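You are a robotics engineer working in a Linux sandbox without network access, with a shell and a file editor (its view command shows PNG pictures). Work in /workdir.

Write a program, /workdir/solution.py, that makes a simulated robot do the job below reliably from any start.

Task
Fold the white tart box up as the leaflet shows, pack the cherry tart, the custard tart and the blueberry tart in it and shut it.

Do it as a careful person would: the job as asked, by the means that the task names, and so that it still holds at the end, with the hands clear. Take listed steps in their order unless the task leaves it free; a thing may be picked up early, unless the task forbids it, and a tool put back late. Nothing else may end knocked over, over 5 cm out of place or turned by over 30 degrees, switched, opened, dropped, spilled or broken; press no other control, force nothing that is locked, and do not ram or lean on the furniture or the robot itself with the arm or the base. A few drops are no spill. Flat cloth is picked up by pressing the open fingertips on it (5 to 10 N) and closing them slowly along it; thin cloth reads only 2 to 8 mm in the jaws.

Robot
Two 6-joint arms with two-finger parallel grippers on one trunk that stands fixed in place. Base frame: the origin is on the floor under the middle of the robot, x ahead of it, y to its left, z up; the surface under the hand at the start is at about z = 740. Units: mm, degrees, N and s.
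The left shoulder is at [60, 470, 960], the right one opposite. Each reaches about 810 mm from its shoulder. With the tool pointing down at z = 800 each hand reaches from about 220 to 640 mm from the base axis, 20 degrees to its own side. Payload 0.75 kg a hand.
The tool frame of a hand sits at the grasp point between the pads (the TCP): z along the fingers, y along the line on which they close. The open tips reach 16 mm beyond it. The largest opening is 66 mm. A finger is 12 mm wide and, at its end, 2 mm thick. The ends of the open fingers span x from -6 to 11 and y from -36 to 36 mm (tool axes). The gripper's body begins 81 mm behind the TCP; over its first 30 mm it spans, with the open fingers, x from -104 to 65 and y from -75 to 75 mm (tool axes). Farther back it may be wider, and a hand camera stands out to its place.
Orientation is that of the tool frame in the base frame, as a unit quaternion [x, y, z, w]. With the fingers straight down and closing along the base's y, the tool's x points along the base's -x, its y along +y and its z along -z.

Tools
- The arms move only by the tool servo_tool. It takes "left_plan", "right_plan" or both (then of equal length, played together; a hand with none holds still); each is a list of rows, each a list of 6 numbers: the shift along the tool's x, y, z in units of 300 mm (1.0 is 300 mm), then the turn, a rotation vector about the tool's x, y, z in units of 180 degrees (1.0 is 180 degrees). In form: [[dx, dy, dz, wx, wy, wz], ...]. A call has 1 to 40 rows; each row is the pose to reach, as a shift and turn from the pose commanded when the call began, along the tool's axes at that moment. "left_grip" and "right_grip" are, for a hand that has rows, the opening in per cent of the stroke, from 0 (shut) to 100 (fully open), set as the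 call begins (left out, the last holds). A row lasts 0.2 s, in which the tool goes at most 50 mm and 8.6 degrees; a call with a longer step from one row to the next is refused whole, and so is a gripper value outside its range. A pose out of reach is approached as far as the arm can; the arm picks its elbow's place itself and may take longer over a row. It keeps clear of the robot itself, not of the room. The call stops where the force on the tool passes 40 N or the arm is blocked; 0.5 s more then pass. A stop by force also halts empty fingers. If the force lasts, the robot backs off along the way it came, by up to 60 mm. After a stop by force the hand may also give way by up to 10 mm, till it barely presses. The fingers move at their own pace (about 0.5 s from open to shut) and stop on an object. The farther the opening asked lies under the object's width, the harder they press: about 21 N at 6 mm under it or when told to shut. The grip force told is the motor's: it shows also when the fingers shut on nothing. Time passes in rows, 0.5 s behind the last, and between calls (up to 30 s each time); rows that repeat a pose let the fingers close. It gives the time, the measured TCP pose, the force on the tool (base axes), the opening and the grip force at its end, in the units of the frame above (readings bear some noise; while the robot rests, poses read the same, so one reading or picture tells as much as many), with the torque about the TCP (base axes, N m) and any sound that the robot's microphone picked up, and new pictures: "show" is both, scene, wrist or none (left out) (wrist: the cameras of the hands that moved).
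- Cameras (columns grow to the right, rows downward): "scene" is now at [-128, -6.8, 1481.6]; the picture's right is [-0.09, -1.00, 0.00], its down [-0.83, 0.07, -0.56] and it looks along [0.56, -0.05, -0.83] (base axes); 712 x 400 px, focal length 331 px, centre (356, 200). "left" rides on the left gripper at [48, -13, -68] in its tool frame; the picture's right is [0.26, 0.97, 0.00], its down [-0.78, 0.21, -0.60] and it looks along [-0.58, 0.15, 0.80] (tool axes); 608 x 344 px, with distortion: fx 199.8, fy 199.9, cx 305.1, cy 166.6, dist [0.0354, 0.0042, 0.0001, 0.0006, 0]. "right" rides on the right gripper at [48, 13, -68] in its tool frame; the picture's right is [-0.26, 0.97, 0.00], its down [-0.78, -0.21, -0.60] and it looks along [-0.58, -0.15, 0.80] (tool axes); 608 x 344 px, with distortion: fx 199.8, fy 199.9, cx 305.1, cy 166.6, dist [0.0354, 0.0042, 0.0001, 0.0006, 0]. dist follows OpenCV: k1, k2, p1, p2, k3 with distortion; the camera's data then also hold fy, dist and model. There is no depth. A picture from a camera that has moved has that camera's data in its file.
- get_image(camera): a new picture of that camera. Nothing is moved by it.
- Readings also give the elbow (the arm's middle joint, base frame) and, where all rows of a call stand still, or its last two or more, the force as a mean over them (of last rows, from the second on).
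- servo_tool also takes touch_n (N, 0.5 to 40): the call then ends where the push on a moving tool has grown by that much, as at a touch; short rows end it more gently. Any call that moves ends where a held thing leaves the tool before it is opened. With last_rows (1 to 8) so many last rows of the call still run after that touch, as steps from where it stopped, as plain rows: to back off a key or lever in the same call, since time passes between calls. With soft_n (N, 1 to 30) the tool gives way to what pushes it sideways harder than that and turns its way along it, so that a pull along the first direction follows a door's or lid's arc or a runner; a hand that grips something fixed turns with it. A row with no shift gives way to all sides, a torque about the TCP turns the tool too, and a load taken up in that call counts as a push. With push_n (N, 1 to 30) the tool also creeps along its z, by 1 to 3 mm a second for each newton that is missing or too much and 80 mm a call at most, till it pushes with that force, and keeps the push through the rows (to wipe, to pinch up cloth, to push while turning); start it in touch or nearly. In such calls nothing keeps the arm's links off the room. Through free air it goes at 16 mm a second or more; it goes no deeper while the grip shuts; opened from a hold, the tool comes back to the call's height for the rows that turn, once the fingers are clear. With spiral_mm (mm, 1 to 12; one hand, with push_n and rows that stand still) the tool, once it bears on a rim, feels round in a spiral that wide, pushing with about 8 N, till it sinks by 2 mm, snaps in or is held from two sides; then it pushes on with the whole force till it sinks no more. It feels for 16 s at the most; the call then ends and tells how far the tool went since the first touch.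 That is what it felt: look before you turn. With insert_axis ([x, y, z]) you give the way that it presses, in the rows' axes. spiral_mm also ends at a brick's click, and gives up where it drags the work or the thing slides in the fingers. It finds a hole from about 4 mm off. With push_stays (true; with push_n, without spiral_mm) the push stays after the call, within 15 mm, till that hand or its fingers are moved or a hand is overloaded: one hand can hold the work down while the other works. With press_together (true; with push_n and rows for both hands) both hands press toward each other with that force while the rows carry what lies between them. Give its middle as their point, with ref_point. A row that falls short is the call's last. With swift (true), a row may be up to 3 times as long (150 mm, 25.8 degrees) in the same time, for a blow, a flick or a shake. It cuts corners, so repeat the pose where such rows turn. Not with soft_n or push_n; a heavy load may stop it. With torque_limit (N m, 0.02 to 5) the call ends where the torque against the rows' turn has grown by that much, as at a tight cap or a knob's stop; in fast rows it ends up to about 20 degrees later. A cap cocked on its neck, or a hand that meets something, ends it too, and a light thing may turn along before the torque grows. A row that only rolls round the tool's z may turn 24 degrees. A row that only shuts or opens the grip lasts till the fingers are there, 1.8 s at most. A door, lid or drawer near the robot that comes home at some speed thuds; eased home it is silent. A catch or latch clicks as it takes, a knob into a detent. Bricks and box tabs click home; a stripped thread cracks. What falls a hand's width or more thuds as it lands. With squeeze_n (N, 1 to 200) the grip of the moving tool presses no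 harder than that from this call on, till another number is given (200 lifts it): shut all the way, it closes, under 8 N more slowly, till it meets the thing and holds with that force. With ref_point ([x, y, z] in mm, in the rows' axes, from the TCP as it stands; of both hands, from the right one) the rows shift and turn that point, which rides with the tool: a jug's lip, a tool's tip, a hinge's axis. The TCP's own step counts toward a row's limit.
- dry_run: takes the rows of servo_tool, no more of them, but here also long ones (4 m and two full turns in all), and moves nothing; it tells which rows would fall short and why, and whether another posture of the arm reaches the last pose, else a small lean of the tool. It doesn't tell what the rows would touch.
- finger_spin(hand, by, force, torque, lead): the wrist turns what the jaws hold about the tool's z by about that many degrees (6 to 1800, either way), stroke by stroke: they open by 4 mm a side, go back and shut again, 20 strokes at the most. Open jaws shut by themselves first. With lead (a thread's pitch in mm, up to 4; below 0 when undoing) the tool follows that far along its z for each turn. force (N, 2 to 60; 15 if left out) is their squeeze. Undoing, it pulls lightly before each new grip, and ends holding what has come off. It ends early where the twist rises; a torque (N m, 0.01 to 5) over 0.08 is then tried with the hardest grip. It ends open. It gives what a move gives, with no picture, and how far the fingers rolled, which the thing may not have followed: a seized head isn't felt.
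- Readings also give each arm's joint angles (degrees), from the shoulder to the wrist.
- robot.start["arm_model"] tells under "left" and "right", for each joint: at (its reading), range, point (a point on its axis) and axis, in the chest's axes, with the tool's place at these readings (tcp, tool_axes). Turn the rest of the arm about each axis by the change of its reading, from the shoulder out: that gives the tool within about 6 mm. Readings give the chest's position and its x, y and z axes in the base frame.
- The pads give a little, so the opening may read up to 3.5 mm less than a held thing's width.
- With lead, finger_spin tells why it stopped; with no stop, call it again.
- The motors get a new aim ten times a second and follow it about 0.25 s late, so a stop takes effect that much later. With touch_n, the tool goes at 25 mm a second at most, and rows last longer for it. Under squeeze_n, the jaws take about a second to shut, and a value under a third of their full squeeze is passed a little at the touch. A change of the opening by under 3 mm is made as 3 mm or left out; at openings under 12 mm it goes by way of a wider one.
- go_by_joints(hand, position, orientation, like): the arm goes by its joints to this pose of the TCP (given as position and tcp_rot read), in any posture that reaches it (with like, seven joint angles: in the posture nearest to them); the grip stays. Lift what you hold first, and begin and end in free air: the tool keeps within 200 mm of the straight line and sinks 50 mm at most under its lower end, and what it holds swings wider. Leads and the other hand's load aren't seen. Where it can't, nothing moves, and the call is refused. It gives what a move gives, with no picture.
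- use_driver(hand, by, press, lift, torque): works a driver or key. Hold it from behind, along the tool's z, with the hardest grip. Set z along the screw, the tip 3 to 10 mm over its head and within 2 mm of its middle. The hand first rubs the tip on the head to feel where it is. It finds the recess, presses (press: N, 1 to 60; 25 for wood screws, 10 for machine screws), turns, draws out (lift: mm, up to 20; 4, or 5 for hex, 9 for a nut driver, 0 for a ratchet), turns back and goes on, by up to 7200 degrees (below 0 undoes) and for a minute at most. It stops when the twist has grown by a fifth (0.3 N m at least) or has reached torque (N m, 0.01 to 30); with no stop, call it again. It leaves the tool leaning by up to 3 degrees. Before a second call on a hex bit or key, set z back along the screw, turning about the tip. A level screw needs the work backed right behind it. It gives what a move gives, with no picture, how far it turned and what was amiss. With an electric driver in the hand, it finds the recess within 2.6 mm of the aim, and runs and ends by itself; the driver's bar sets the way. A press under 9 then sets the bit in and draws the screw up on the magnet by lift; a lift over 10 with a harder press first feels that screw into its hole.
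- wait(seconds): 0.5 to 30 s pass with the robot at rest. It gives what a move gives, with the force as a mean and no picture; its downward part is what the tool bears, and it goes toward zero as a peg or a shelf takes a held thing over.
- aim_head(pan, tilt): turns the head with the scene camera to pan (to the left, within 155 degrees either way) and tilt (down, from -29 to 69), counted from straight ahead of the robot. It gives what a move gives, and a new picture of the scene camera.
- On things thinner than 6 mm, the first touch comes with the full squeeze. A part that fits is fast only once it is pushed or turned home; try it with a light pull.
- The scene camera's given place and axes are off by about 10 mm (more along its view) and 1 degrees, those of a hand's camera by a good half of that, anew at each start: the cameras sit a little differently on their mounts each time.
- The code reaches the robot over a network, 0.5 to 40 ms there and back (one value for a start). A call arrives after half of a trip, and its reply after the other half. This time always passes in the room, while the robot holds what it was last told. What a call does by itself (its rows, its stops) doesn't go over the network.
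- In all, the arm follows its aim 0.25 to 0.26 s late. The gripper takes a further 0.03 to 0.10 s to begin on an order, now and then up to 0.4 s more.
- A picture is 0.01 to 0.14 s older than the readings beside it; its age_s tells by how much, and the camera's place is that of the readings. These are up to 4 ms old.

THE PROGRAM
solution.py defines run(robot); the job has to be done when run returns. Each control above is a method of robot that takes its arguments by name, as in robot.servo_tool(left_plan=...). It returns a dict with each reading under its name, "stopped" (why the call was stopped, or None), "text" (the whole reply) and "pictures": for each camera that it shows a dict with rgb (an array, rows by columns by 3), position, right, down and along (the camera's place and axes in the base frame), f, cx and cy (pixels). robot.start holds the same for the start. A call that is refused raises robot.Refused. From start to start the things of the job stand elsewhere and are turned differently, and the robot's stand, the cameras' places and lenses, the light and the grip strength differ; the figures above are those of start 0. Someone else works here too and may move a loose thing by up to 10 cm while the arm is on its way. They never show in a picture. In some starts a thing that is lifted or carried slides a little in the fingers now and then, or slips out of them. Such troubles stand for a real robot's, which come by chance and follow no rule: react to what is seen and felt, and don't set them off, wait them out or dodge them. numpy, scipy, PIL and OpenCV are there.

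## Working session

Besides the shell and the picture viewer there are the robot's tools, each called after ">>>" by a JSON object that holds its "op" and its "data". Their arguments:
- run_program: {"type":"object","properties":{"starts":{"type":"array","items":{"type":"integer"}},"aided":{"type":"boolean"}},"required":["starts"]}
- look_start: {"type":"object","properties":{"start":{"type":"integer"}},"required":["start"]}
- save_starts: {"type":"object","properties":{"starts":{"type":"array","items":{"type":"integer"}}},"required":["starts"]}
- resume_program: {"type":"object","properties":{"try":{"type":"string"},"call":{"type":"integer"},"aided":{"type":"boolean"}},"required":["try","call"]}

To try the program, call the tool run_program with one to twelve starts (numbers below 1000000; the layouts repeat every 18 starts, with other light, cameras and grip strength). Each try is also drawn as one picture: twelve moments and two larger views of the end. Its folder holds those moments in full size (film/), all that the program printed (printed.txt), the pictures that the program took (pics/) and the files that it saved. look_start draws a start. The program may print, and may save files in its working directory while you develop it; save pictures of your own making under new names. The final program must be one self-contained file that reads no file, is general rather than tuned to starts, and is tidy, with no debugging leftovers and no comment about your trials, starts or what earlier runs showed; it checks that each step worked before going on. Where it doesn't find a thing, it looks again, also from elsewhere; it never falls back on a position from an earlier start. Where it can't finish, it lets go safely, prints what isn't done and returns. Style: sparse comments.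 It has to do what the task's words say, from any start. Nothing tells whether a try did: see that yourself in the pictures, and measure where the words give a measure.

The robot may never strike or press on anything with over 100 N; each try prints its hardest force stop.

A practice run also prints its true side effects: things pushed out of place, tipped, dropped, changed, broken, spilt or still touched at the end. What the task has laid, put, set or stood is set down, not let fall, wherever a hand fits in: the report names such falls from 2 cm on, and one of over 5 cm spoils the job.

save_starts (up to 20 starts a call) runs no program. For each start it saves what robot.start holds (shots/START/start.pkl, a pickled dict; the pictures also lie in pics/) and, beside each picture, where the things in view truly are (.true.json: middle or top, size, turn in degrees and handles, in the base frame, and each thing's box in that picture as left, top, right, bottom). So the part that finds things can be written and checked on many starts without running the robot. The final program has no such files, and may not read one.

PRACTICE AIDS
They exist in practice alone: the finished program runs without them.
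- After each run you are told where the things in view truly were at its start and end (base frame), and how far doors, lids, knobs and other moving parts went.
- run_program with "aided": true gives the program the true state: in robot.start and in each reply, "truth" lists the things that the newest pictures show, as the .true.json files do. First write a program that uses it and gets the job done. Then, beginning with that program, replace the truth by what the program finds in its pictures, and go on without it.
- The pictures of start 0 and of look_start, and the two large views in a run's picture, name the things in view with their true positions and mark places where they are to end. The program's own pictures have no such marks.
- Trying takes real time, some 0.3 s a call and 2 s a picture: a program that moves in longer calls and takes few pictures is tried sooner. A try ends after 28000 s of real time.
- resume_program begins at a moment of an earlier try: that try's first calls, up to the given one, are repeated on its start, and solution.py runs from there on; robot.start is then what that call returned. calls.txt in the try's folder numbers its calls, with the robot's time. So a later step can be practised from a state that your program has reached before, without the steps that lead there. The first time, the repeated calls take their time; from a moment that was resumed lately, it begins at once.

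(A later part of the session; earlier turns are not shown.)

```bash
cd /workdir && sed -n 431,836p src/e_job.py
```

```text
            if arm.width > reach - 6:
                self.roll_to(hand, stance, roll, arm.width - (roll > 5) * 2, 4)
        if arm.width > reach - 6 and arm.grip_force > 2.5:
            self.lifted.add(name)
        self.wait(3)
        self.drop_edge(hand, stance)

    def fold_over(self, hand, name):
        """Fold a raised panel: one fingertip pins the card behind the crease, the other closes on the panel and
        stands it up, and the hand rolls over with it."""
        arm, edge = self.arm[hand], length_of(name) * cos(self.box.angle[name])
        found, inset, last = self.folding_stance(hand, name, OPEN - 6 - edge)
        stance = need(found)
        self.stand(hand, stance, -1, OPEN, 16)
        stance.settle_on(arm.pose, arm.width)
        roll, stuck = -1.5, False
        for _ in range(14):
            if arm.width < inset * cos(roll) + 17:
                break
            if stuck and roll >= last:
                return self.drop_edge(hand, stance)
            roll, aim = min(roll + 17 * stuck, last), arm.width - 7
            self.roll_to(hand, stance, roll, aim + 3 * stuck, 2, grip=aim, squeeze_n=12)
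            stuck = arm.width > aim + 3.5 and arm.grip_force > 7
        self.roll_to(hand, stance, last, arm.width)
        if arm.width > 24:
            self.roll_to(hand, stance, last, arm.width / 2 + 4, grip=arm.width / 2 + 4)
        if name == 'flap':
            self.roll_to(hand, stance, last, inset * cos(last), grip=inset * cos(last), hold=3)
        else:
            self.roll_to(hand, stance, last, 3 + inset / 5, grip=0, squeeze_n=200 if 'side' in name else 14, hold=3)
            self.wait(5)
        self.roll_to(hand, stance, last, arm.width, press=9)
        for roll, width in ((last, arm.width + 9), (last / 2, inset + 14), (0, inset + 22)):
            self.roll_to(hand, stance, roll, width, press=9, grip=width)
        self.go(hand, stance.pose(0, width, 10), press=0, rows=2)
        self.go(hand, stance.pose(0, width + 16, 24), stance.pose(0, width + 16, 80), grip=width + 16)
        # From a low start the jaws can't reach far enough in to push a side's ears out of the way.
        self.shallow = {name} if 'side' in name and edge > 35 else set()

    def crease(self, name, enough):
        """Fold a flat panel so far that it stays up."""
        def action(attempt):
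            self.bring(partial(self.crease_rooms, name))
            if self.box.angle[name] < 20:
                self.lift_edge('left', name, attempt)
            else:
                self.fold_over('left', name)

        ears = [ear for ear in CREASES if PANELS[ear][0] == name]
        guesses = [[{**state, **dict.fromkeys(ears, bent)} for state in span(name, 0, 108)
                    for bent in ((0, -36) if ears and state[name] > 70 else (0,))]] + [span(ear, -52, 0) for ear in ears]
        self.see_to('fold the ' + name, lambda: self.box.angle[name] > enough and name not in self.shallow, action,
                    guesses, 10)

    def raise_inner(self):
        """Make the inner wall stand off the table, so that a finger gets under it. The pictures may show too
        little of this, so it also counts that the jaws have held its edge on the way up."""
        def action(attempt):
            self.bring(lambda: [self.lifting_stance('right', 'inner')[0][1]])
            self.lift_edge('right', 'inner', attempt)

        raised = lambda: sum(self.box.angle[name] for name in FRONT)
        self.lifted.discard('inner')
        self.clear_hands()
        self.see_to('raise the inner wall', lambda: raised() > 10 or 'inner' in self.lifted, action,
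                    [span('inner', 0, 40)], 8)
        self.clear_hands()

    def holding(self, hand, x, slant, z=CARD):
        return place(ry(SIGN[hand] * slant) @ DOWN @ rz(180 * (hand == 'left')), [x, 0, z + 2])

    def hold_rooms(self, hand, x, slant, z=CARD):
        T = self.box.base @ self.holding(hand, x, slant, z)
        yield 2 * (self.room.support(tf(T, TIP)) - 18)
        yield self.ease(hand, [shift(0, 0, 60) @ T, T], 0, CREASES)

    def hold(self, hand, x, slant, z=CARD, width=0):
        """Pin the box to the table with the fingertips, the hand leaning away along it."""
        if not self.arm[hand].press:
            self.retreat(OTHER[hand])
            T = self.approach(hand, self.holding(hand, x, slant, z), grip=width)
            self.go(hand, shift(0, 0, 5) @ T)
            self.settle(hand, 1.5)
            self.go(hand, T, press=15, rows=4)

    def ear_held(self, name, grasp, angle):
        box, side = self.box, PANELS[name][0]
        upright = box.crease(side) @ pose(rx(90)) @ inv(PANELS[side][1]) @ PANELS[name][1]
        return blend(box.crease(name), upright, min(1, abs(angle - box.angle[name]) / 30)) @ pose(rx(angle)) @ grasp

    def ear_grasp(self, hand, name):
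        up = np.sign(self.box.crease(name)[2, 0])
        grasps = [place(rz(-up * slant) @ ry(-90 * up) @ rz(spin), [up * 11, 40 - slant / 8, 0])
                  for slant in (10, 20, 0, 30, -10, -20) for spin in (90, -90)]

        def room(grasp):
            poses = [self.ear_held(name, grasp, a) for a in np.linspace(self.box.angle[name], 150, 7)]
            return self.ease(hand, [shift(0, 0, 55) @ poses[0]] + poses, 20, (name, PANELS[name][0]))

        return best(grasps, room)

    def twist_ear(self, hand, name):
        """Take an ear by its faces and twist it round its upright crease; gives whether the jaws kept hold."""
        grasp = need(self.ear_grasp(hand, name))
        held = lambda *angles: [self.ear_held(name, grasp, a) for a in angles]
        self.approach(hand, inv(self.box.base) @ held(self.box.angle[name])[0], 90, grip=36)
        now = self.box.angle[name]
        self.go(hand, *held(now), step=15)
        self.settle(hand, 1.5)
        self.go(hand, *held(now), grip=0, squeeze_n=18, hold=4, free=False)
        self.go(hand, *held(*np.linspace(now, 150, 20)[1:]), free=False)
        self.wait(4)
        kept = self.arm[hand].width > 1.2
        self.go(hand, *held(*np.linspace(150, 88, 8)[1:]), free=False)
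        self.go(hand, *held(88), grip=24, hold=2, free=False)
        self.rise(hand, 90)
        return kept

    def fold_ears(self, end):
        hand, holder, bench = ('right', (-50, 30), FRONT_BENCH) if end == 'front' else ('left', (86, 30, 55), BENCH)
        ears = ['far %s ear' % end, 'near %s ear' % end]

        def rooms():
            yield from self.hold_rooms(OTHER[hand], *holder)
            yield from (self.ear_grasp(hand, ear)[1] + 6 for ear in ears if self.box.angle[ear] < EAR_IN)

        def action(_):
            self.bring(rooms, bench)
            self.hold(OTHER[hand], *holder, width=50 * (end == 'back'))
            if self.twist_ear(hand, ear):
                self.box.angle[ear] = 87.
                return [span(ear, 64, 108)]

        for ear in ears:
            self.see_to('fold the ' + ear, lambda: self.box.angle[ear] > EAR_IN, action, [span(ear, -52, 108)])
        self.clear_hands()

    def at_front(self, turn, finger, x, z, slant, width=0):
        """The right hand with its jaws along the box; finger 1 is the one ahead, -1 the one behind."""
        return self.box.base @ place(ry(slant) @ DOWN @ rz(turn), [x, 0, z], fingertip(-finger * np.sign(turn), width))

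    def curling_turn(self):
        return best((90, -90), lambda turn: self.ease('right', [
            self.at_front(turn, 1, 215, 4, 45), self.at_front(turn, -1, 91, 41, 0, 40),
            self.at_front(turn, -1, 91, 2, 0, 30)], 30, CREASES))

    def raise_front(self, turn):
        """Stand the front wall up, with one finger behind it and the other over the inner wall."""
        hand, angle = 'right', self.box.angle
        lead, trail = partial(self.at_front, turn, 1), partial(self.at_front, turn, -1)
        stroke = lambda *path: self.go(hand, *[lead(x, z, 45) for x, z in path], step=6, free=False)
        if angle['front'] > 30 and angle['top'] + angle['inner'] > 70:
            self.go(hand, self.approach(hand, inv(self.box.base) @ trail(150, 50, 45, 46), 110, grip=46), step=15)
            return self.jaws_at(turn, (116, 27, 45, 46), (103, 34, 45, 46), (88, 36, 45, 46), (88, 40, 45, 32))
        if angle['front'] < 15:
            self.go(hand, self.approach(hand, inv(self.box.base) @ lead(216, 3.5, 45), grip=0), step=15)
            self.settle(hand)
            stroke((191, 3.5))
            stroke((187, 17), (180, 32), (167, 48))
        else:
            self.approach(hand, inv(self.box.base) @ lead(200, 20, 45), 130, grip=0)
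            stroke((200, 20))
        stroke((165, 4), (143, 3))
        stroke((140, 14), (133, 28), (122, 40), (110, 48), (100, 51))
        self.jaws_at(turn, (103, 55, 45, 13), (101, 52, 45, 28))
        for x, z in ((76, 70), (70, 64), (67, 56), (70, 57)):
            self.go(hand, lead(x, z, 45, 28), step=5, free=False)

    def jaws_at(self, turn, *steps):
        """Lead the right hand's outer fingertip along the front wall: x, z, slant and opening for each step."""
        for x, z, slant, width in steps:
            self.go('right', self.at_front(turn, -1, x, z, slant, width), grip=width, step=8, turn=4, rows=3, free=False)

    def curl_front(self):
        """Curl the front wall up and the inner wall over and down, and press its tabs home."""
        hand, turn = 'right', need(self.curling_turn())
        trail, jaws = partial(self.at_front, turn, -1), partial(self.jaws_at, turn)
        self.raise_front(turn)
        # The narrow top of the wall is creased first, or the inner wall would take all of the bending.
        jaws((88, 44, 45, 22), (87, 46, 45, 16))
        for force in (8, 14, 19):
            self.go(hand, trail(87, 46, 45, 16), press=force, at=fingertip(-np.sign(turn), 16), rows=3, hold=2)
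        self.wait(4)
        self.go(hand, trail(89, 46, 45, 16), press=0, rows=3, free=False)
        jaws((92, 40, 40, 26), (95, 33, 22, 38), (94, 25, 0, 42), (93, 15, 0, 35), (92, 9, 0, 30), (92, 7, 0, 23),
             (92, 7, 0, 16), (92, 8, 0, 10))
        self.go(hand, trail(91, 9, 0, 9), grip=0, rows=3, hold=3, free=False)
        for force in (8, 14, 20, 26):
            if self.clicks < 2:
                self.go(hand, trail(91, 6, 0, 9), press=force, rows=3, hold=2)
        self.go(hand, trail(91, 8, 0, 9), press=0, rows=3, free=False)
        jaws((95, 9, 0, 20))
        self.go(hand, trail(95, 90, 0, 20), free=False)
        self.box.angle.update(LOCKED)

    def lock_front(self):
        def rooms():
            yield self.room.support(tf(self.box.base, [92, 0, 0])) - 33
            yield from self.hold_rooms('left', -50, 30)
            yield self.curling_turn()[1]

        def action(attempt):
            if attempt > 1:
                self.raise_inner()
            self.bring(rooms)
            self.hold('left', -50, 30, width=30)
            self.curl_front()

        def press(attempt):
            self.hold('right', 86, 20, 55, 66 - 36 * (attempt % 2))
            for force in (22, 27, 31)[:attempt + 2]:
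                if self.clicks < 2:
                    self.go('right', self.arm['right'].goal, press=force, rows=4, hold=3)
            self.clear_hands()

        self.see_to('lock the front wall', lambda: self.box.angle['inner'] > 85, action, [FRONT_STATES])
        self.box.angle.update(LOCKED)
        self.clear_hands()
        try:
            self.see_to('press the tabs home', lambda: self.clicks > 1, press, tries=3)
        except Failed as trouble:
            print(trouble)


# ---------------------------------------------------------------- the lid

SHUT = {'back': 88., 'lid': 93., 'flap': 86.}
TUCKED_OR_NOT = ([Hidden(lid=lid, flap=92) for lid in (81, 85, 89)]
                 + [{'lid': lid, 'flap': flap} for lid in (77, 81, 85, 89) for flap in (52, 40, 25, 10)])
LID_STATES = [[Hidden(SHUT)] + [{'back': back, 'lid': lid, 'flap': flap} for back in range(34, 89, 6)
                                for lid in range(0, 91, 6) for flap in (56, 10)],
              [Hidden({'near wing': 91})] + span('near wing', 0, 24),
              [Hidden({'far wing': 91})] + span('far wing', 0, 24)]


class Job(Folder):
    def wing_held(self, side, lean, slip, angle):
        """The left hand on a wing while the lid is swung up about the back wall's crease."""
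        hinge = self.box.crease('back')
        turn = lambda a: hinge @ pose(rx(a)) @ inv(hinge) @ self.box.base
        wing = Box(np.eye(4), {**self.box.angle, 'back': 0}).frames()['far wing' if side > 0 else 'near wing']
        p = tf(turn(angle), tf(wing, [-204, 104 * side, CARD / 2]))
        return place(turn(angle - slip * angle / 55)[:3, :3] @ ry(-lean) @ DOWN @ rz(180), p)

    def wing_grasp(self):
        return best([(side, lean, slip) for lean, slip in ((35, 0), (35, 12), (25, 20)) for side in (1, -1)],
                    lambda way: self.ease('left', [self.wing_held(*way, a) for a in (0, 18, 36, 55)], 30, CREASES))

    def lift_lid(self):
        hand, way = 'left', need(self.wing_grasp())
        held = lambda *angles: [self.wing_held(*way, a) for a in angles]
        now = self.box.angle['back']
        self.go(hand, self.approach(hand, inv(self.box.base) @ held(now)[0], grip=30), step=15)
        self.settle(hand, 1.5)
        self.go(hand, *held(now), grip=0, squeeze_n=14, hold=3)
        self.go(hand, *held(*np.linspace(now, 55, 13)[1:]), free=False)
        self.wait(3)
        self.go(hand, *held(*np.linspace(55, 27, 6)[1:]), free=False)
        self.go(hand, *held(27), grip=26, hold=2, free=False)
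        self.go(hand, self.arm[hand].goal @ shift(0, 0, -50))
        self.rise(hand, 150)

    def behind(self, x, z, tilt, width=OPEN):
        """The left hand from behind the box, its jaws one above the other and the upper fingertip at x, z."""
        return self.box.base @ place(ry(-tilt) @ DOWN @ rz(-90), [x, 0, z], fingertip(-1, width))

    def under_lid(self, radius, angle, tilt, width=OPEN):
        """The same with the fingertip under the lid, which is in line with the back wall."""
        x, z = -89 - radius * cos(angle) - 3 * sin(angle), 1.5 + radius * sin(angle) - 3 * cos(angle)
        return self.behind(x, z, tilt, width)

    def raise_back(self):
        hand, under, now = 'left', self.under_lid, self.box.angle['back']
        self.go(hand, self.approach(hand, inv(self.box.base) @ under(255, now - 5, 60, 0), 150 + 2 * now, grip=0))
        self.settle(hand, 2)
        self.go(hand, under(203, now - 5, 60, 0), under(203, max(now, 30), 60, 0), under(203, 45, 65, 0), step=12)
        self.go(hand, under(195, 60, 70), grip=OPEN, step=12)
        self.go(hand, under(100, 66, 70), step=12)
        self.go(hand, under(92, 80, 70), under(92, 95, 70), step=6)
        self.wait(4)
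        self.go(hand, *[under(100, a, 72) for a in (80, 65, 55)], under(135, 42, 75), step=10)
        self.go(hand, under(150, 36, 75), self.behind(-300, 110, 75), step=12)
        self.box.angle['back'] = 42.

    def lid_rooms(self):
        yield from self.hold_rooms('right', 80, 45, 60)
        yield self.ease('left', [self.under_lid(255, 13, 60, 0), self.under_lid(195, 60, 70), self.behind(-300, 110, 75),
                                 self.under_lid(92, 95, 70)], OPEN, CREASES)
        yield self.wing_grasp()[1] if self.box.angle['back'] < 14 else self.tucking_turn()[1]

    def open_lid(self):
        def action(_):
            self.bring(self.lid_rooms)
            self.hold('right', 30, 15)
            self.lift_lid() if self.box.angle['back'] < 14 else self.raise_back()

        self.clear_hands()
        self.see_to('raise the back wall', lambda: self.box.angle['back'] > 35, action, [span('back', 0, 56)], 6)
        self.clear_hands()

    def at_flap(self, turn, elevation, fold):
        """The right hand astride the flap's crease, one fingertip on the lid and one on the flap, and its opening."""
        lid = lambda u, v: (-89 + u * cos(elevation) - v * sin(elevation), 54.5 + u * sin(elevation) + v * cos(elevation))
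        x, z = lid(168.4 + 32 * cos(fold) + 1.5 * sin(fold), 1.5 * cos(fold) - 32 * sin(fold))
        back, up = np.subtract(lid(143, 1.5), (x, z)) * [-1, 1]
        width = np.hypot(back, up)
        return self.at_front(turn, -1, x, z, max(25, deg(np.arctan2(up, back))), width), width

    def tucking_turn(self):
        return best((90, -90), lambda turn: self.ease('right', [self.at_flap(turn, *state)[0] for state in
                                                                ((42, 60), (20, 112), (12, 108))], 50, CREASES))

    def tip_lid(self):
        """The left hand tips the lid over and stays behind the box, while the right one pins it."""
        under = partial(self.under_lid, width=54)
        self.hold('right', 83, 45, 57, 40)
        self.go('left', self.approach('left', inv(self.box.base) @ self.behind(-300, 110, 75), 200, grip=54))
        self.go('left', under(150, 36, 75), under(135, 42, 75), under(100, 55, 72), under(92, 70, 70),
                under(92, 90, 70), step=8)
        self.go('left', *[self.behind(-92 + 54 * cos(t), 44 + 54 * sin(t), t, 54) for t in (70, 60, 50, 40)], step=3)
        self.box.angle.update({'back': 90., 'lid': 56., 'near back ear': 90., 'far back ear': 90.})
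        T = self.arm['right'].goal
        self.go('right', shift(0, 0, 4) @ T, press=0, rows=2)
        self.go('right', T @ shift(0, 0, -30), shift(0, 0, -25) @ T @ shift(0, 0, -90))
        self.rise('right', 190)
        self.look(span('lid', 40, 76), span('flap', 0, 80))

    def tuck_flap(self, turn):
        """The right hand bends the flap in and brings the lid down until the flap is behind the inner wall."""
        hand, fold = 'right', min(self.box.angle['flap'], 62)
        self.swing(hand, self.at_flap(turn, 42, fold)[0], grip=62)
        self.settle(hand, 1.5)
        for state in ((30, 62), (25, 80), (22, 97), (21, 118), (17, 118), (12, 112)):
            T, width = self.at_flap(turn, *state)
            self.go(hand, T, grip=width, step=5, turn=4, rows=3, free=False)
        # Were the jaws opened first, the lid would rise and let the flap out.
        self.go(hand, self.at_front(turn, 1, 51, 82, 35, width), self.at_front(turn, 1, 51, 75, 20, width), free=False)
        self.go(hand, self.at_front(turn, 1, 51, 73, 20, 56), grip=56, rows=4, free=False)
        self.box.angle.update(back=88., lid=85., flap=92.)

    def tucked(self):
        return self.box.angle['back'] + self.box.angle['lid'] > 160 and self.box.angle['flap'] > 75

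    def close_lid(self, attempt):
        if not self.tucked():
            self.bring(self.lid_rooms)
        turn = need(self.tucking_turn())
        on_lid = lambda z: self.at_front(turn, 1, 51, z, 20, 56)
        if self.tucked():
            self.approach('right', inv(self.box.base) @ on_lid(73), grip=56)
        else:
            self.tip_lid()
            self.tuck_flap(turn)
            self.look(TUCKED_OR_NOT)
        if self.tucked() or attempt > 1:
            self.go('right', on_lid(60), step=4, free=False)
            self.go('right', on_lid(55), press=8, at=fingertip(-np.sign(turn), 56), rows=4)
            self.wait(10)
            self.box.angle.update(SHUT)
            if not self.parked('left'):
                self.go('left', self.arm['left'].goal @ shift(0, 0, -60), step=10)
            self.go('right', on_lid(62), press=0, rows=3)
        self.rise('right', 110 if self.tucked() else 200)
        self.clear_hands()
        self.wait(5)

    def is_shut(self):
        angle = self.box.angle
        return self.tucked() and angle['back'] + angle['lid'] > 175 and min(angle['near wing'], angle['far wing']) > 70

    def bench_rooms(self):
        yield self.lifting_stance('right', 'inner')[0][1]
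        yield from self.crease_rooms('near side')

    def fold_box(self):
        self.get_bearings()
        self.crease('far side', 84)
        self.bring(self.bench_rooms)
        self.survey(6)
        self.crease('near side', 84)
        self.raise_inner()
        self.fold_ears('front')
        self.lock_front()
        self.fold_ears('back')
        for wing in ('far wing', 'near wing'):
            self.crease(wing, 83)
        self.crease('flap', 50)
        self.open_lid()

    def shut_box(self):
        self.see_to('shut the lid', self.is_shut, self.close_lid, LID_STATES, 4)

    def do(self):
        stages = {'fold the box': self.fold_box, 'pack the tarts': self.pack_tarts, 'shut the box': self.shut_box}
        for i, stage in enumerate(stages.values()):
            try:
                stage()
            except Exception as trouble:
                print('Not done: %s (%s).' % (', '.join(list(stages)[i:]), trouble))
                with suppress(Exception):
                    self.clear_hands()
                return
        print('The box is folded, packed and shut.')
        if self.clicks < 2:
            print('Not sure: the tabs of the inner wall were not heard to click home.')
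```

```bash
cd /workdir && cat src/c_see.py && cat src/dev.py && cat work/ed.py
```

```text
# ---------------------------------------------------------------- pictures

def told_pose(picture):
    u, _, vt = np.linalg.svd(np.c_[picture['right'], picture['down'], picture['along']])
    return pose(u @ vt, picture['position'])


def nudge(x):
    return pose(rotv(x[3:]), x[:3])


def disc(radius):
    return cv2.getStructuringElement(cv2.MORPH_ELLIPSE, (2 * radius + 1,) * 2)


class View:
    """A picture and the pose of its camera, which is known within `slack` (mm, degrees)."""

    def __init__(self, picture, camera, slack):
        self.lens, self.camera, self.slack = picture, camera, np.repeat(slack, 3)
        rgb = cv2.GaussianBlur(np.float32(picture['rgb']), (0, 0), .6)
        total = rgb.sum(2) + 10
        tint, green = (rgb[..., 2] - rgb[..., 0]) / total, rgb[..., 1] / total - 1 / 3
        pale = (abs(tint + .025) < .07) & (abs(green) < .025)
        level = np.percentile(np.append(total[pale], 500), 93)
        self.rgb = rgb / np.median(np.vstack([rgb[pale & (total > .85 * level)], [level / 3] * 3]), 0)
        light = self.rgb.mean(2)
        self.tint = (self.rgb[..., 2] - self.rgb[..., 0]) / (3 * light + .05)
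        self.table = (self.tint > .07) & (light > .2)
        dark = np.uint8((light < .42) & ~self.table)
        size = 1 if picture['f'] > 220 else 3
        self.hidden = cv2.dilate(cv2.morphologyEx(dark, cv2.MORPH_OPEN, disc(size)), disc(2)) > 0
        self.card = (light > .42) & (abs(self.tint) < .06)
        self.floor = (self.tint < -.06) & (light > .2)

    def project(self, P):
        Q, lens = tf(inv(self.camera), P), self.lens
        x, y = np.moveaxis(Q[..., :2] / np.maximum(Q[..., 2:], 1), -1, 0)
        k1, k2, p1, p2, k3 = lens.get('dist', np.zeros(5))
        r2 = np.minimum(x * x + y * y, 9)
        d = 1 + r2 * (k1 + r2 * (k2 + r2 * k3))
        x, y = x * d + 2 * p1 * x * y + p2 * (r2 + 2 * x * x), y * d + p1 * (r2 + 2 * y * y) + 2 * p2 * x * y
        return np.stack([lens['f'] * x + lens['cx'], lens.get('fy', lens['f']) * y + lens['cy']], -1) - .5

    def sample(self, image, u, outside=0):
        return map_coordinates(np.float32(image), [u[..., 1], u[..., 0]], order=1, cval=outside)

    def overhead(self, image, grid, z=CARD):
        """An image redrawn as seen from above, for things at height z."""
        u = np.float32(self.project(np.dstack([grid.points, np.full(grid.shape, TABLE + z)])))
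        return cv2.remap(np.float32(image), u[..., 0], u[..., 1], cv2.INTER_LINEAR)


class Grid:
    """Square cells on the table."""

    def __init__(self, centre, half, cell):
        steps = np.arange(-int(half / cell), int(half / cell) + 1) * cell
        self.points = np.stack(np.meshgrid(steps, steps), -1) + np.asarray(centre, float)[:2]
        self.shape, self.cell = self.points.shape[:2], cell

    def index(self, P):
        return (np.asarray(P)[..., :2] - self.points[0, 0]) / self.cell

    def paint(self, polygons):
        mask = np.zeros(self.shape, np.uint8)
        for P in polygons:
            cv2.fillPoly(mask, [np.int32(self.index(P) * 16)], 1, shift=4)
        return mask

    def distance(self, mask):
        """How far each cell lies outside a mask; negative inside."""
        outside, inside = (cv2.distanceTransform(np.uint8(m), cv2.DIST_L2, 5) for m in (mask == 0, mask > 0))
        return np.clip(outside - inside, -999, 999) * self.cell

    def read(self, field, P):
        i = self.index(np.reshape(P, (-1, np.shape(P)[-1])))
        return map_coordinates(field, [i[:, 1], i[:, 0]], order=1, mode='nearest')


# ---------------------------------------------------------------- seeing the box

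def make_marks():
    """Points along all panel rims: panel, place, outward direction, and whether the rim is a cut edge."""
    marks = []
    for i, (name, (_, _, outline)) in enumerate(PANELS.items()):
        creases = [c for n, (parent, c, _) in PANELS.items() if c is not None and name in (n, parent)]
        for a, b in zip(outline, np.roll(outline, -1, 0)):
            out = unit([a[1] - b[1], b[0] - a[0], 0]) * -np.sign(cv2.contourArea(np.float32(outline), True))
            cut = not any(abs(tf(inv(c), [[*a, 0], [*b, 0]])[:, 1]).max() < 1 for c in creases)
            n = int(norm(b - a) / 6)
            marks += [(i, *(a + (b - a) * (k + .5) / n), CARD / 2, *out, cut) for k in range(n)]
    marks = np.array(marks)
    return marks[:, 0].astype(int), marks[:, 1:4], marks[:, 4:7], marks[:, 7] > 0


def make_borders(outline):
    """Lines (a, b, c) round a panel, with a x + b y + c positive outside."""
    hull = cv2.convexHull(np.float32(outline))[:, 0]
    out = np.array([unit(d[::-1] * [1, -1]) for d in np.roll(hull, -1, 0) - hull])
    return np.c_[out, -(out * hull).sum(1)]


def hangs_on(name, crease):
    return name is not None and (name == crease or hangs_on(PANELS[name][0], crease))


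MARK_PANEL, MARK_PLACE, MARK_OUT, MARK_CUT = make_marks()
BORDERS = [make_borders(p[2]) for p in PANELS.values()]
MOVES = np.array([[hangs_on(name, crease) for crease in CREASES] for name in PANELS])


def first_hit(frames, eye, P, own):
    """How far beyond P the rays from the eye first meet a panel other than their own."""
    ray = P - eye
    length, hit = norm(ray, axis=1), np.full(len(P), np.inf)
    for i, (F, border) in enumerate(zip(frames, BORDERS)):
        e, d = tf(inv(F), eye), ray @ F[:3, :3]
        t = (CARD / 2 - e[2]) / (d[:, 2] + 1e-9)
        inside = ((e[:2] + t[:, None] * d[:, :2]) @ border[:, :2].T + border[:, 2]).max(1) < .5
        hit = np.where(inside & (t > 0) & (own != i), np.minimum(hit, (t - 1) * length), hit)
    return hit


class Edges:
    """The rims that a view should show of a box, and how much of an edge there is at offsets across them."""

    def __init__(self, view, box, reach):
        frames, eye = np.array(list(box.frames().values())), view.camera[:3, 3]
        F = frames[MARK_PANEL]
        middle = np.einsum('nij,nj->ni', F[:, :3, :3], MARK_PLACE) + F[:, :3, 3]
        out = np.einsum('nij,nj->ni', F[:, :3, :3], MARK_OUT)
        face = F[:, :3, 2] * np.sign(((eye - middle) * F[:, :3, 2]).sum(1))[:, None] * CARD / 2
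        P = middle + face
        u = view.project(P)
        slope = np.stack([view.project(P + d) - u for d in np.eye(3)], 1)
        along = np.einsum('ni,nij->nj', np.cross(out, face), slope)
        across = along[:, ::-1] * [1, -1] / (norm(along, axis=1, keepdims=True) + 1e-9)
        across *= np.sign(np.einsum('ni,nij,nj->n', out, slope, across))[:, None]
        slope = np.einsum('nij,nj->ni', slope, across)
        scale = norm(slope, axis=1) + 1e-9
        cut = np.maximum(-2 * (face * slope).sum(1), 0) * MARK_CUT
        way = slope / scale[:, None] ** 2
        behind = first_hit(frames, eye, P + way * (cut + 2)[:, None], MARK_PANEL)
        on_card = behind < np.inf
        seen = ((first_hit(frames, eye, P, MARK_PANEL) > -4) & (MARK_CUT | ~on_card) & (behind > 7)
                & (tf(inv(view.camera), P)[:, 2] > 30) & (view.sample(view.hidden, u, 1) < .5))
        self.panel, self.points, self.slope = MARK_PANEL[seen], P[seen], slope[seen]
        self.weight = np.minimum(norm(along, axis=1)[seen], 1) ** .5
        self.offsets = np.arange(-reach, reach + .1, .5)
        u, across, cut, on_card = u[seen, None], across[seen, None], cut[seen, None], on_card[seen, None]

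        def at(image, offset, outside=0):
            return view.sample(image, u + across * (self.offsets + offset)[..., None], outside)

        red = view.rgb[..., 0]
        step = at(red, -1) - at(red, 1)
        line = np.minimum(at(red, -1.5), at(red, cut + 1.5)) - at(red, cut / 2)
        shade = abs(at(red, cut / 2 - 1) - at(red, cut / 2 + 1)) * (cut < 1.6) * np.where(cut > .4, .6, 1)
        clear = (at(view.hidden, -1, 1) + at(view.hidden, cut + 1, 1) < .5) * (1 - at(view.table, -2.5))
        ground = np.maximum(at(view.table, cut + 2.5), .8 * at(view.floor, cut + 2.5))
        self.strength = clear * np.where(on_card, np.maximum(line * (cut > .4), shade) / .12, step / .25 * ground)
        self.outline = ~on_card[:, 0]
        self.astray = at(view.table, -2.5)[:, len(self.offsets) // 2]
        self.spills = at(view.card, cut + 2.5)[:, len(self.offsets) // 2] * self.outline

    def score(self):
        return self.weight @ (np.clip(self.strength.max(1), 0, 1) - .3 - .7 * self.astray - .4 * self.spills)

    def nearest(self):
        """The offset of the best edge across each rim point, and the weight that it deserves."""
        s, rows = self.strength, np.arange(len(self.points))
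        k = (np.minimum(s, 1 + s / 4) * (1 - .4 * (self.offsets / self.offsets[-1]) ** 2))[:, 1:-1].argmax(1) + 1
        before, peak, after = s[rows, k - 1], s[rows, k], s[rows, k + 1]
        offset = self.offsets[k] + np.clip(.25 * (before - after) / np.minimum(before - 2 * peak + after, -1e-6),
                                           -.5, .5)
        good = (peak > .35) & (np.minimum(before, after) > .4 * peak)
        return offset, good * np.minimum(peak, 1) * self.weight * np.where(self.outline, 1, .6)


def fit(box, views, slack, reaches=(4, 3, 2, 2)):
    """Move the box, its creases and the cameras, each within its slack, until the rims lie on the pictures' edges.
    Gives what the pictures tell about these (an information matrix), and the share of the rims that were found."""
    slack = np.concatenate([slack] + [view.slack for view in views])
    moved, first = np.zeros(len(slack)), 3 + len(CREASES)
    for reach in reaches:
        rows, offsets, weights, expected = [], [], [], 1e-9
        creases = np.array([box.crease(name) for name in CREASES])
        for i, view in enumerate(views):
            edges = Edges(view, box, reach)
            g, P, C = edges.slope, edges.points, view.camera
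            J = np.zeros((len(P), len(slack)))
            J[:, :2], J[:, 2] = g[:, :2], rad(np.cross(P - box.base[:3, 3], g)[:, 2])
            turns = np.cross(creases[:, :3, 0], P[:, None] - creases[:, :3, 3])
            J[:, 3:first] = rad((turns * g[:, None]).sum(2)) * MOVES[edges.panel]
            J[:, first + 6 * i:first + 6 * i + 6] = -np.c_[g @ C[:3, :3], rad(np.cross(P - C[:3, 3], g) @ C[:3, :3])]
            offset, weight = edges.nearest()
            rows.append(J), offsets.append(offset), weights.append(weight)
            expected += (edges.weight * np.where(edges.outline, 1, .6)).sum()
        J, offsets, weights = np.vstack(rows), np.concatenate(offsets), np.concatenate(weights)
        x = np.zeros(len(slack))
        for spread in np.geomspace(reach / 2, max(.6, reach / 6), 5):
            w = weights / (1 + ((offsets - J @ x) / spread) ** 2) / max(1, reach / 4) ** 2
            told = J.T @ (J * w[:, None])
            x = np.linalg.solve(told + np.diag(slack ** -2.), J.T @ (w * offsets) - moved / slack ** 2)
        moved += x
        box.base = shift(x[0], x[1], 0) @ box.base @ pose(rz(x[2]))
        for name, turn in zip(CREASES, x[3:]):
            box.angle[name] += turn
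        for view, change in zip(views, x[first:].reshape(-1, 6)):
            view.camera = view.camera @ nudge(change)
    return told, weights @ (abs(offsets - J @ x) < 1) / expected


class Hidden(dict):
    """A guess that puts a panel out of sight, where it can't score with edges."""


def scan(box, views, guesses):
    """Set some creases to the guess that suits the pictures best."""
    def score(guess):
        shape = Box(box.base, {**box.angle, **guess})
        edges = [Edges(view, shape, 1 if view.lens['f'] > 220 else 2.5) for view in views]
        return sum(some.score() for some in edges) + 11 * isinstance(guess, Hidden)

    box.angle.update(max(guesses, key=score))


def search(box, view, radius, turns):
    """The pose, within a radius and some turns, at which the box's silhouette suits the picture best."""
    cell, eye, start = 4, view.camera[:3, 3], box.base
    near, wide = Grid(start[:3, 3], 440, cell), Grid(start[:3, 3], 440 + radius, cell)
    contrast = view.overhead(1. * view.card - view.table, wide)
    found = []
    for turn in turns:
        box.base = start @ pose(rz(turn))
        shadows = [eye + (P - eye) * (eye[2] - TABLE - CARD) / np.maximum(eye[2] - P[:, 2:], 30)
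                   for P in box.corners()]
        distance = near.distance(near.paint(shadows))
        match = cv2.matchTemplate(contrast, np.float32(-np.sign(distance) * (abs(distance) < 22)), cv2.TM_CCORR)
        _, score, _, index = cv2.minMaxLoc(match)
        found.append((score, turn, *(np.array(index) - len(match) // 2) * cell))
    box.base = start
    _, turn, x, y = max(found)
    return shift(x, y, 0) @ start @ pose(rz(turn))


# ---------------------------------------------------------------- seeing the table and the tarts

class Room:
    """The table top, and the leaflet that stands on it."""

    def __init__(self):
        self.grid = Grid((500, 50), 800, 5)
        self.outline = np.zeros((0, 2))
        self.obstacle, self.lean = np.full(self.grid.shape, 999.), np.zeros(3)

    def seen(self, view, image):
        return np.uint8(view.overhead(image, self.grid, 0) > .5) * (self.grid.points[..., 0] > 235)

    def add_table(self, view, box):
        grid = self.grid
        blank = grid.distance(grid.paint(box.corners()))
        blue = cv2.morphologyEx(self.seen(view, view.table), cv2.MORPH_OPEN, disc(3))
        labels = cv2.connectedComponents(np.uint8(blue | (blank < 25)))[1]
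        joined = grid.points[(labels == labels.flat[blank.argmin()]) & (blue > 0)]
        self.outline = cv2.convexHull(np.float32(np.vstack([joined, box.base[:2, 3], self.outline])))[:, 0]
        self.edge = -grid.distance(grid.paint([self.outline]))

    def add_leaflet(self, view, box):
        grid = self.grid
        free = (self.edge > 0) & (grid.distance(grid.paint(box.corners())) > 12)
        other = cv2.morphologyEx(free * self.seen(view, ~view.table & ~view.hidden), cv2.MORPH_CLOSE, disc(1))
        other = cv2.morphologyEx(other, cv2.MORPH_OPEN, disc(8))
        if other.any():
            ways = np.array([[cos(a), sin(a), 0] for a in range(-80, 81, 2)])
            depths = grid.points[other > 0] @ ways[:, :2].T
            self.lean = .4 * ways[(depths < depths.min(0) + 15).sum(0).argmax()]
            self.obstacle = grid.distance(other)

    def support(self, P):
        """How far the outermost of some points is from the table's edge."""
        return self.grid.read(self.edge, P).min()

    def gap(self, P):
        """How near some points come to the leaflet, which leans back from its foot."""
        P = np.reshape(P, (-1, 3))
        height = P[:, 2] - TABLE
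        return np.maximum(self.grid.read(self.obstacle, P - height[:, None] * self.lean), height - 275).min()


TARTS = ('cherry', 'custard', 'blueberry')
UP = np.array([0, 0, 1.])
CIRCLE = np.array([[cos(a), sin(a), 0] for a in range(0, 360, 15)])
CRUST = 23.5 * CIRCLE + 6.5 * UP  # from the middle of the tart
CUP = np.vstack([19 * CIRCLE - 11 * UP, 22 * CIRCLE + 3 * UP])
# A tart stands, lies on its side, or lies upside down.
LIES = ([pose(p=11 * UP)] + [pose(rz(way) @ ry(66), 22 * UP) for way in range(0, 360, 15)] + [pose(ry(180), 11 * UP)])


def upright(tart):
    return tart[2, 2] > .9


def crust_pattern(eye, tart, cell):
    """How a tart shows in an image redrawn from above: weights on its crust, and on what is round it."""
    grid = Grid(tart[:3, 3], 60, cell)

    def outside(points):
        P = tf(tart, points)
        shadow = eye + (P - eye) * (eye[2] - TABLE - 18) / (eye[2] - P[:, 2:])
        return grid.distance(grid.paint([cv2.convexHull(np.float32(shadow[:, :2]))[:, 0]]))

    distance = outside(CRUST)
    crust, around = (np.float32(np.clip(1 - abs(distance - middle) / 5, 0, 1)) for middle in (0, 9))
    if tf(inv(tart), eye)[2] < 0:
        cup = outside(CUP)
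        return crust * (cup > 0), np.maximum(around, cup < -3)
    return crust, around


def likeliest_lie(view, warm, spot):
    """The pose of a tart near a spot that accounts for most crust, and how clear that crust is."""
    patch, guesses = view.overhead(warm, Grid(spot, 96, 1.5), 18), []
    for lie in LIES:
        crust, around = crust_pattern(view.camera[:3, 3], shift(*spot, TABLE) @ lie, 1.5)
        match = cv2.matchTemplate(patch, crust - .6 * around, cv2.TM_CCORR)
        _, total, _, index = cv2.minMaxLoc(match)
        tart = shift(*spot + (np.array(index) - len(match) // 2) * 1.5, TABLE) @ lie
        guesses.append(((total - .12 * crust.sum()) * (1.2 if upright(lie) else 1), tart, total / (crust.sum() + 1)))
    return max(guesses, key=lambda guess: guess[0])[1:]


def find_tarts(view, grid, allowed):
    """Things with a rim of crust, the clearest first: (how clear, pose, colour of the filling)."""
    warm, eye = np.clip((view.rgb[..., 0] - view.rgb[..., 2] - .03) / .22, 0, 1), view.camera[:3, 3]
    crust, around = crust_pattern(eye, shift(*eye[:2], TABLE) @ LIES[0], grid.cell)
    rings = cv2.filter2D(view.overhead(warm, grid, 18), -1, crust / crust.sum() - around / around.sum(),
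                         borderType=cv2.BORDER_CONSTANT)
    peaks = (rings > .05) & (rings == cv2.dilate(rings, disc(int(30 / grid.cell))))
    found = []
    for spot in islice(filter(allowed, grid.points[peaks][np.argsort(-rings[peaks])]), 10):
        tart, clear = likeliest_lie(view, warm, spot)
        filling = view.project(tf(tart, np.vstack([radius * CIRCLE + 8 * UP for radius in (6, 10, 14)])))
        if all(apart(tart, other, (0, 0, 0))[0] > 35 for _, other, _ in found):
            found.append((clear, tart, [np.median(view.sample(view.rgb[..., i], filling)) for i in range(3)]))
    return sorted(found, key=lambda tart: -tart[0])


def kind_of(colour):
    _, green, blue = np.divide(colour, sum(colour) + 1e-6)
    return 'blueberry' if blue > .31 else 'custard' if green > .31 else 'cherry'


# ---------------------------------------------------------------- calibration

class Calibration:
    """Where the arms and cameras truly are, reckoned from their sights of the box."""
    ARM = np.r_[2, .7, .7, 3, 2, 2, [.2] * 6, 3.5, 3.5, 6, [.5] * 3]
    HEAD = np.array([10, 10, 18, 1, 1, 1.])

    def __init__(self, arms, start):
        self.arms, self.head = arms, np.zeros(6)
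        self.mounts = {hand: inv(read_pose(start, hand)) @ told_pose(start['pictures'][hand]) for hand in arms}
        self.places, self.sights = [], []

    def joints(self, name, picture):
        if name == 'scene':
            return told_pose(picture)
        return refine(name, self.arms[name].q, told_pose(picture) @ inv(self.mounts[name]))

    def camera(self, name, joints):
        if name == 'scene':
            return joints @ nudge(self.head)
        arm = self.arms[name]
        return fk(name, joints + arm.error(joints)) @ self.mounts[name] @ nudge(arm.cal[12:])

    def add(self, name, view, box, told):
        doubt = np.linalg.inv(told + np.diag(np.r_[[1e6] * 3, box.slack() ** -2., [1e-4] * 3, [1e-2] * 3]))[-6:, -6:]
        doubt += np.diag(np.repeat([.5, .12] if name in self.arms else [.3, .02], 3) ** 2)
        self.sights.append((name, self.joints(name, view.lens), len(self.places) - 1, inv(view.camera) @ box.base,
                            np.linalg.cholesky(np.linalg.inv(doubt)).T))

    def solve(self):
        spread = np.r_[self.ARM, self.ARM, self.HEAD]

        def misses(x):
            self.arms['left'].cal, self.arms['right'].cal, self.head = x[:18], x[18:36], x[36:42]
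            self.places = list(x[42:].reshape(-1, 3))
            out = [x[:42] / spread, (x - start)[42:] / 1e3]
            for name, joints, k, seen, weight in self.sights:
                D = seen @ inv(flat_pose(*self.places[k])) @ self.camera(name, joints)
                miss = weight @ np.r_[D[:3, 3], deg(cv2.Rodrigues(D[:3, :3])[0][:, 0])]
                out.append(miss / (1 + miss @ miss / 20) ** .25)
            return np.concatenate(out)

        start = np.concatenate([self.arms['left'].cal, self.arms['right'].cal, self.head, *self.places])
        misses(least_squares(misses, start, method='lm', xtol=1e-5, ftol=1e-4).x)


# ======== development hooks
import pickle, time
np.set_printoptions(precision=1, suppress=True, linewidth=220)
CAL8={'left':[0.92,1.39,-0.8,-3.39,0.55,-0.51, 0,-0.07,-0.03,0.22,0.05,0.32, -2.41,0.33,0.6,-0.31,0.16,0.21],
      'right':[-1.31,1.1,-1.33,2.53,1.46,-1.46, 0,-0.06,0.19,-0.44,0.33,0.22, -3.43,4.5,3.38,0.02,-0.72,-0.36]}
TRUE={'front':'front wall','top':'wall top','inner':'inner wall','back':'back wall','lid':'lid','flap':'lid flap'}
for n_,t_ in (('near','left'),('far','right')):
    TRUE.update({n_+' side':t_+' side',n_+' wing':t_+' lid wing',n_+' front ear':t_+' front ear',n_+' back ear':t_+' back ear'})
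def short(n): return ''.join(w[0] for w in n.split()) if ' ' in n else n[:3]
def true_box(things,box):
    th={t['name']:t for t in things}; src=[];dst=[]
    for n,t in TRUE.items():
        t=th.get('white tart box '+t)
        if t: box.angle[n]=t['now']
    if box.angle['top']>60 and box.angle['front']==0: box.angle['front']=90.
    b0=box.base; box.base=np.eye(4); F=box.frames(); box.base=b0
    for n in ('front','back','near side','far side','top','inner','lid','flap'):
        t=th.get('white tart box '+TRUE[n])
        if t and PANELS[n][0]=='base':
            src.append(tf(F[n],PANELS[n][1][:3,3])[:2]); dst.append(t['pivot'][:2])
    if 'white tart box' in th: src.append([0,0]); dst.append(th['white tart box']['centre'][:2])
    if len(src)>1:
        s=np.array(src,float)@[1,1j]; d=np.array(dst,float)@[1,1j]; a=np.angle(((d-d.mean())*np.conj(s-s.mean())).sum()); c=d.mean()-s.mean()*np.exp(1j*a)
        box.base=flat_pose(c.real,c.imag,deg(a))
    return th
def say(box): return '(%.1f %.1f %.1f) '%(*box.base[:2,3],yaw_of(box.base))+' '.join('%s=%.0f'%(short(n),a) for n,a in box.angle.items() if abs(a)>.6)
class Spy:
    """wraps the robot: logs all replies"""
    def __init__(s,robot): s.r=robot; s.start=robot.start; s.log=[dict(robot.start)]; s.Refused=robot.Refused; s.job=None
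    def __getattr__(s,name):
        def call(**kw):
            r=getattr(s.r,name)(**kw); e=dict(r); e['call']=name; s.log.append(e)
            if s.job: e['cal']={h:a.cal.copy() for h,a in s.job.arm.items()}; e['goal']={h:a.goal for h,a in s.job.arm.items()}
            n=[l[:170] for l in r.get('text','').split('\n') if not l.startswith(('stops so','clock','left_','right_','chest','head','left joints','right joints','scene','left cam','right cam'))]
            if n and name!='get_image' or r.get('stopped') or r.get('sound'): print('  NOTE',len(s.log)-1,*[l.split('; the comm')[0].split('(the read')[0] for l in n])
            return r
        return call
    def save(s): pickle.dump(s.log,open('log.pkl','wb'))
A,B,C,D,E=['/workdir/src/%s.py'%f for f in ('a_base','b_box','c_see','d_plan','e_job')]
def sub(f,a,b):
    s=open(f).read(); assert s.count(a)==1,(f,a,s.count(a)); open(f,'w').write(s.replace(a,b))
def between(f,a,b,new):
    s=open(f).read(); assert s.count(a)==1,(f,a,s.count(a)); i=s.index(a); j=s.index(b,i+len(a)) if b else len(s); open(f,'w').write(s[:i]+new+s[j:])
```

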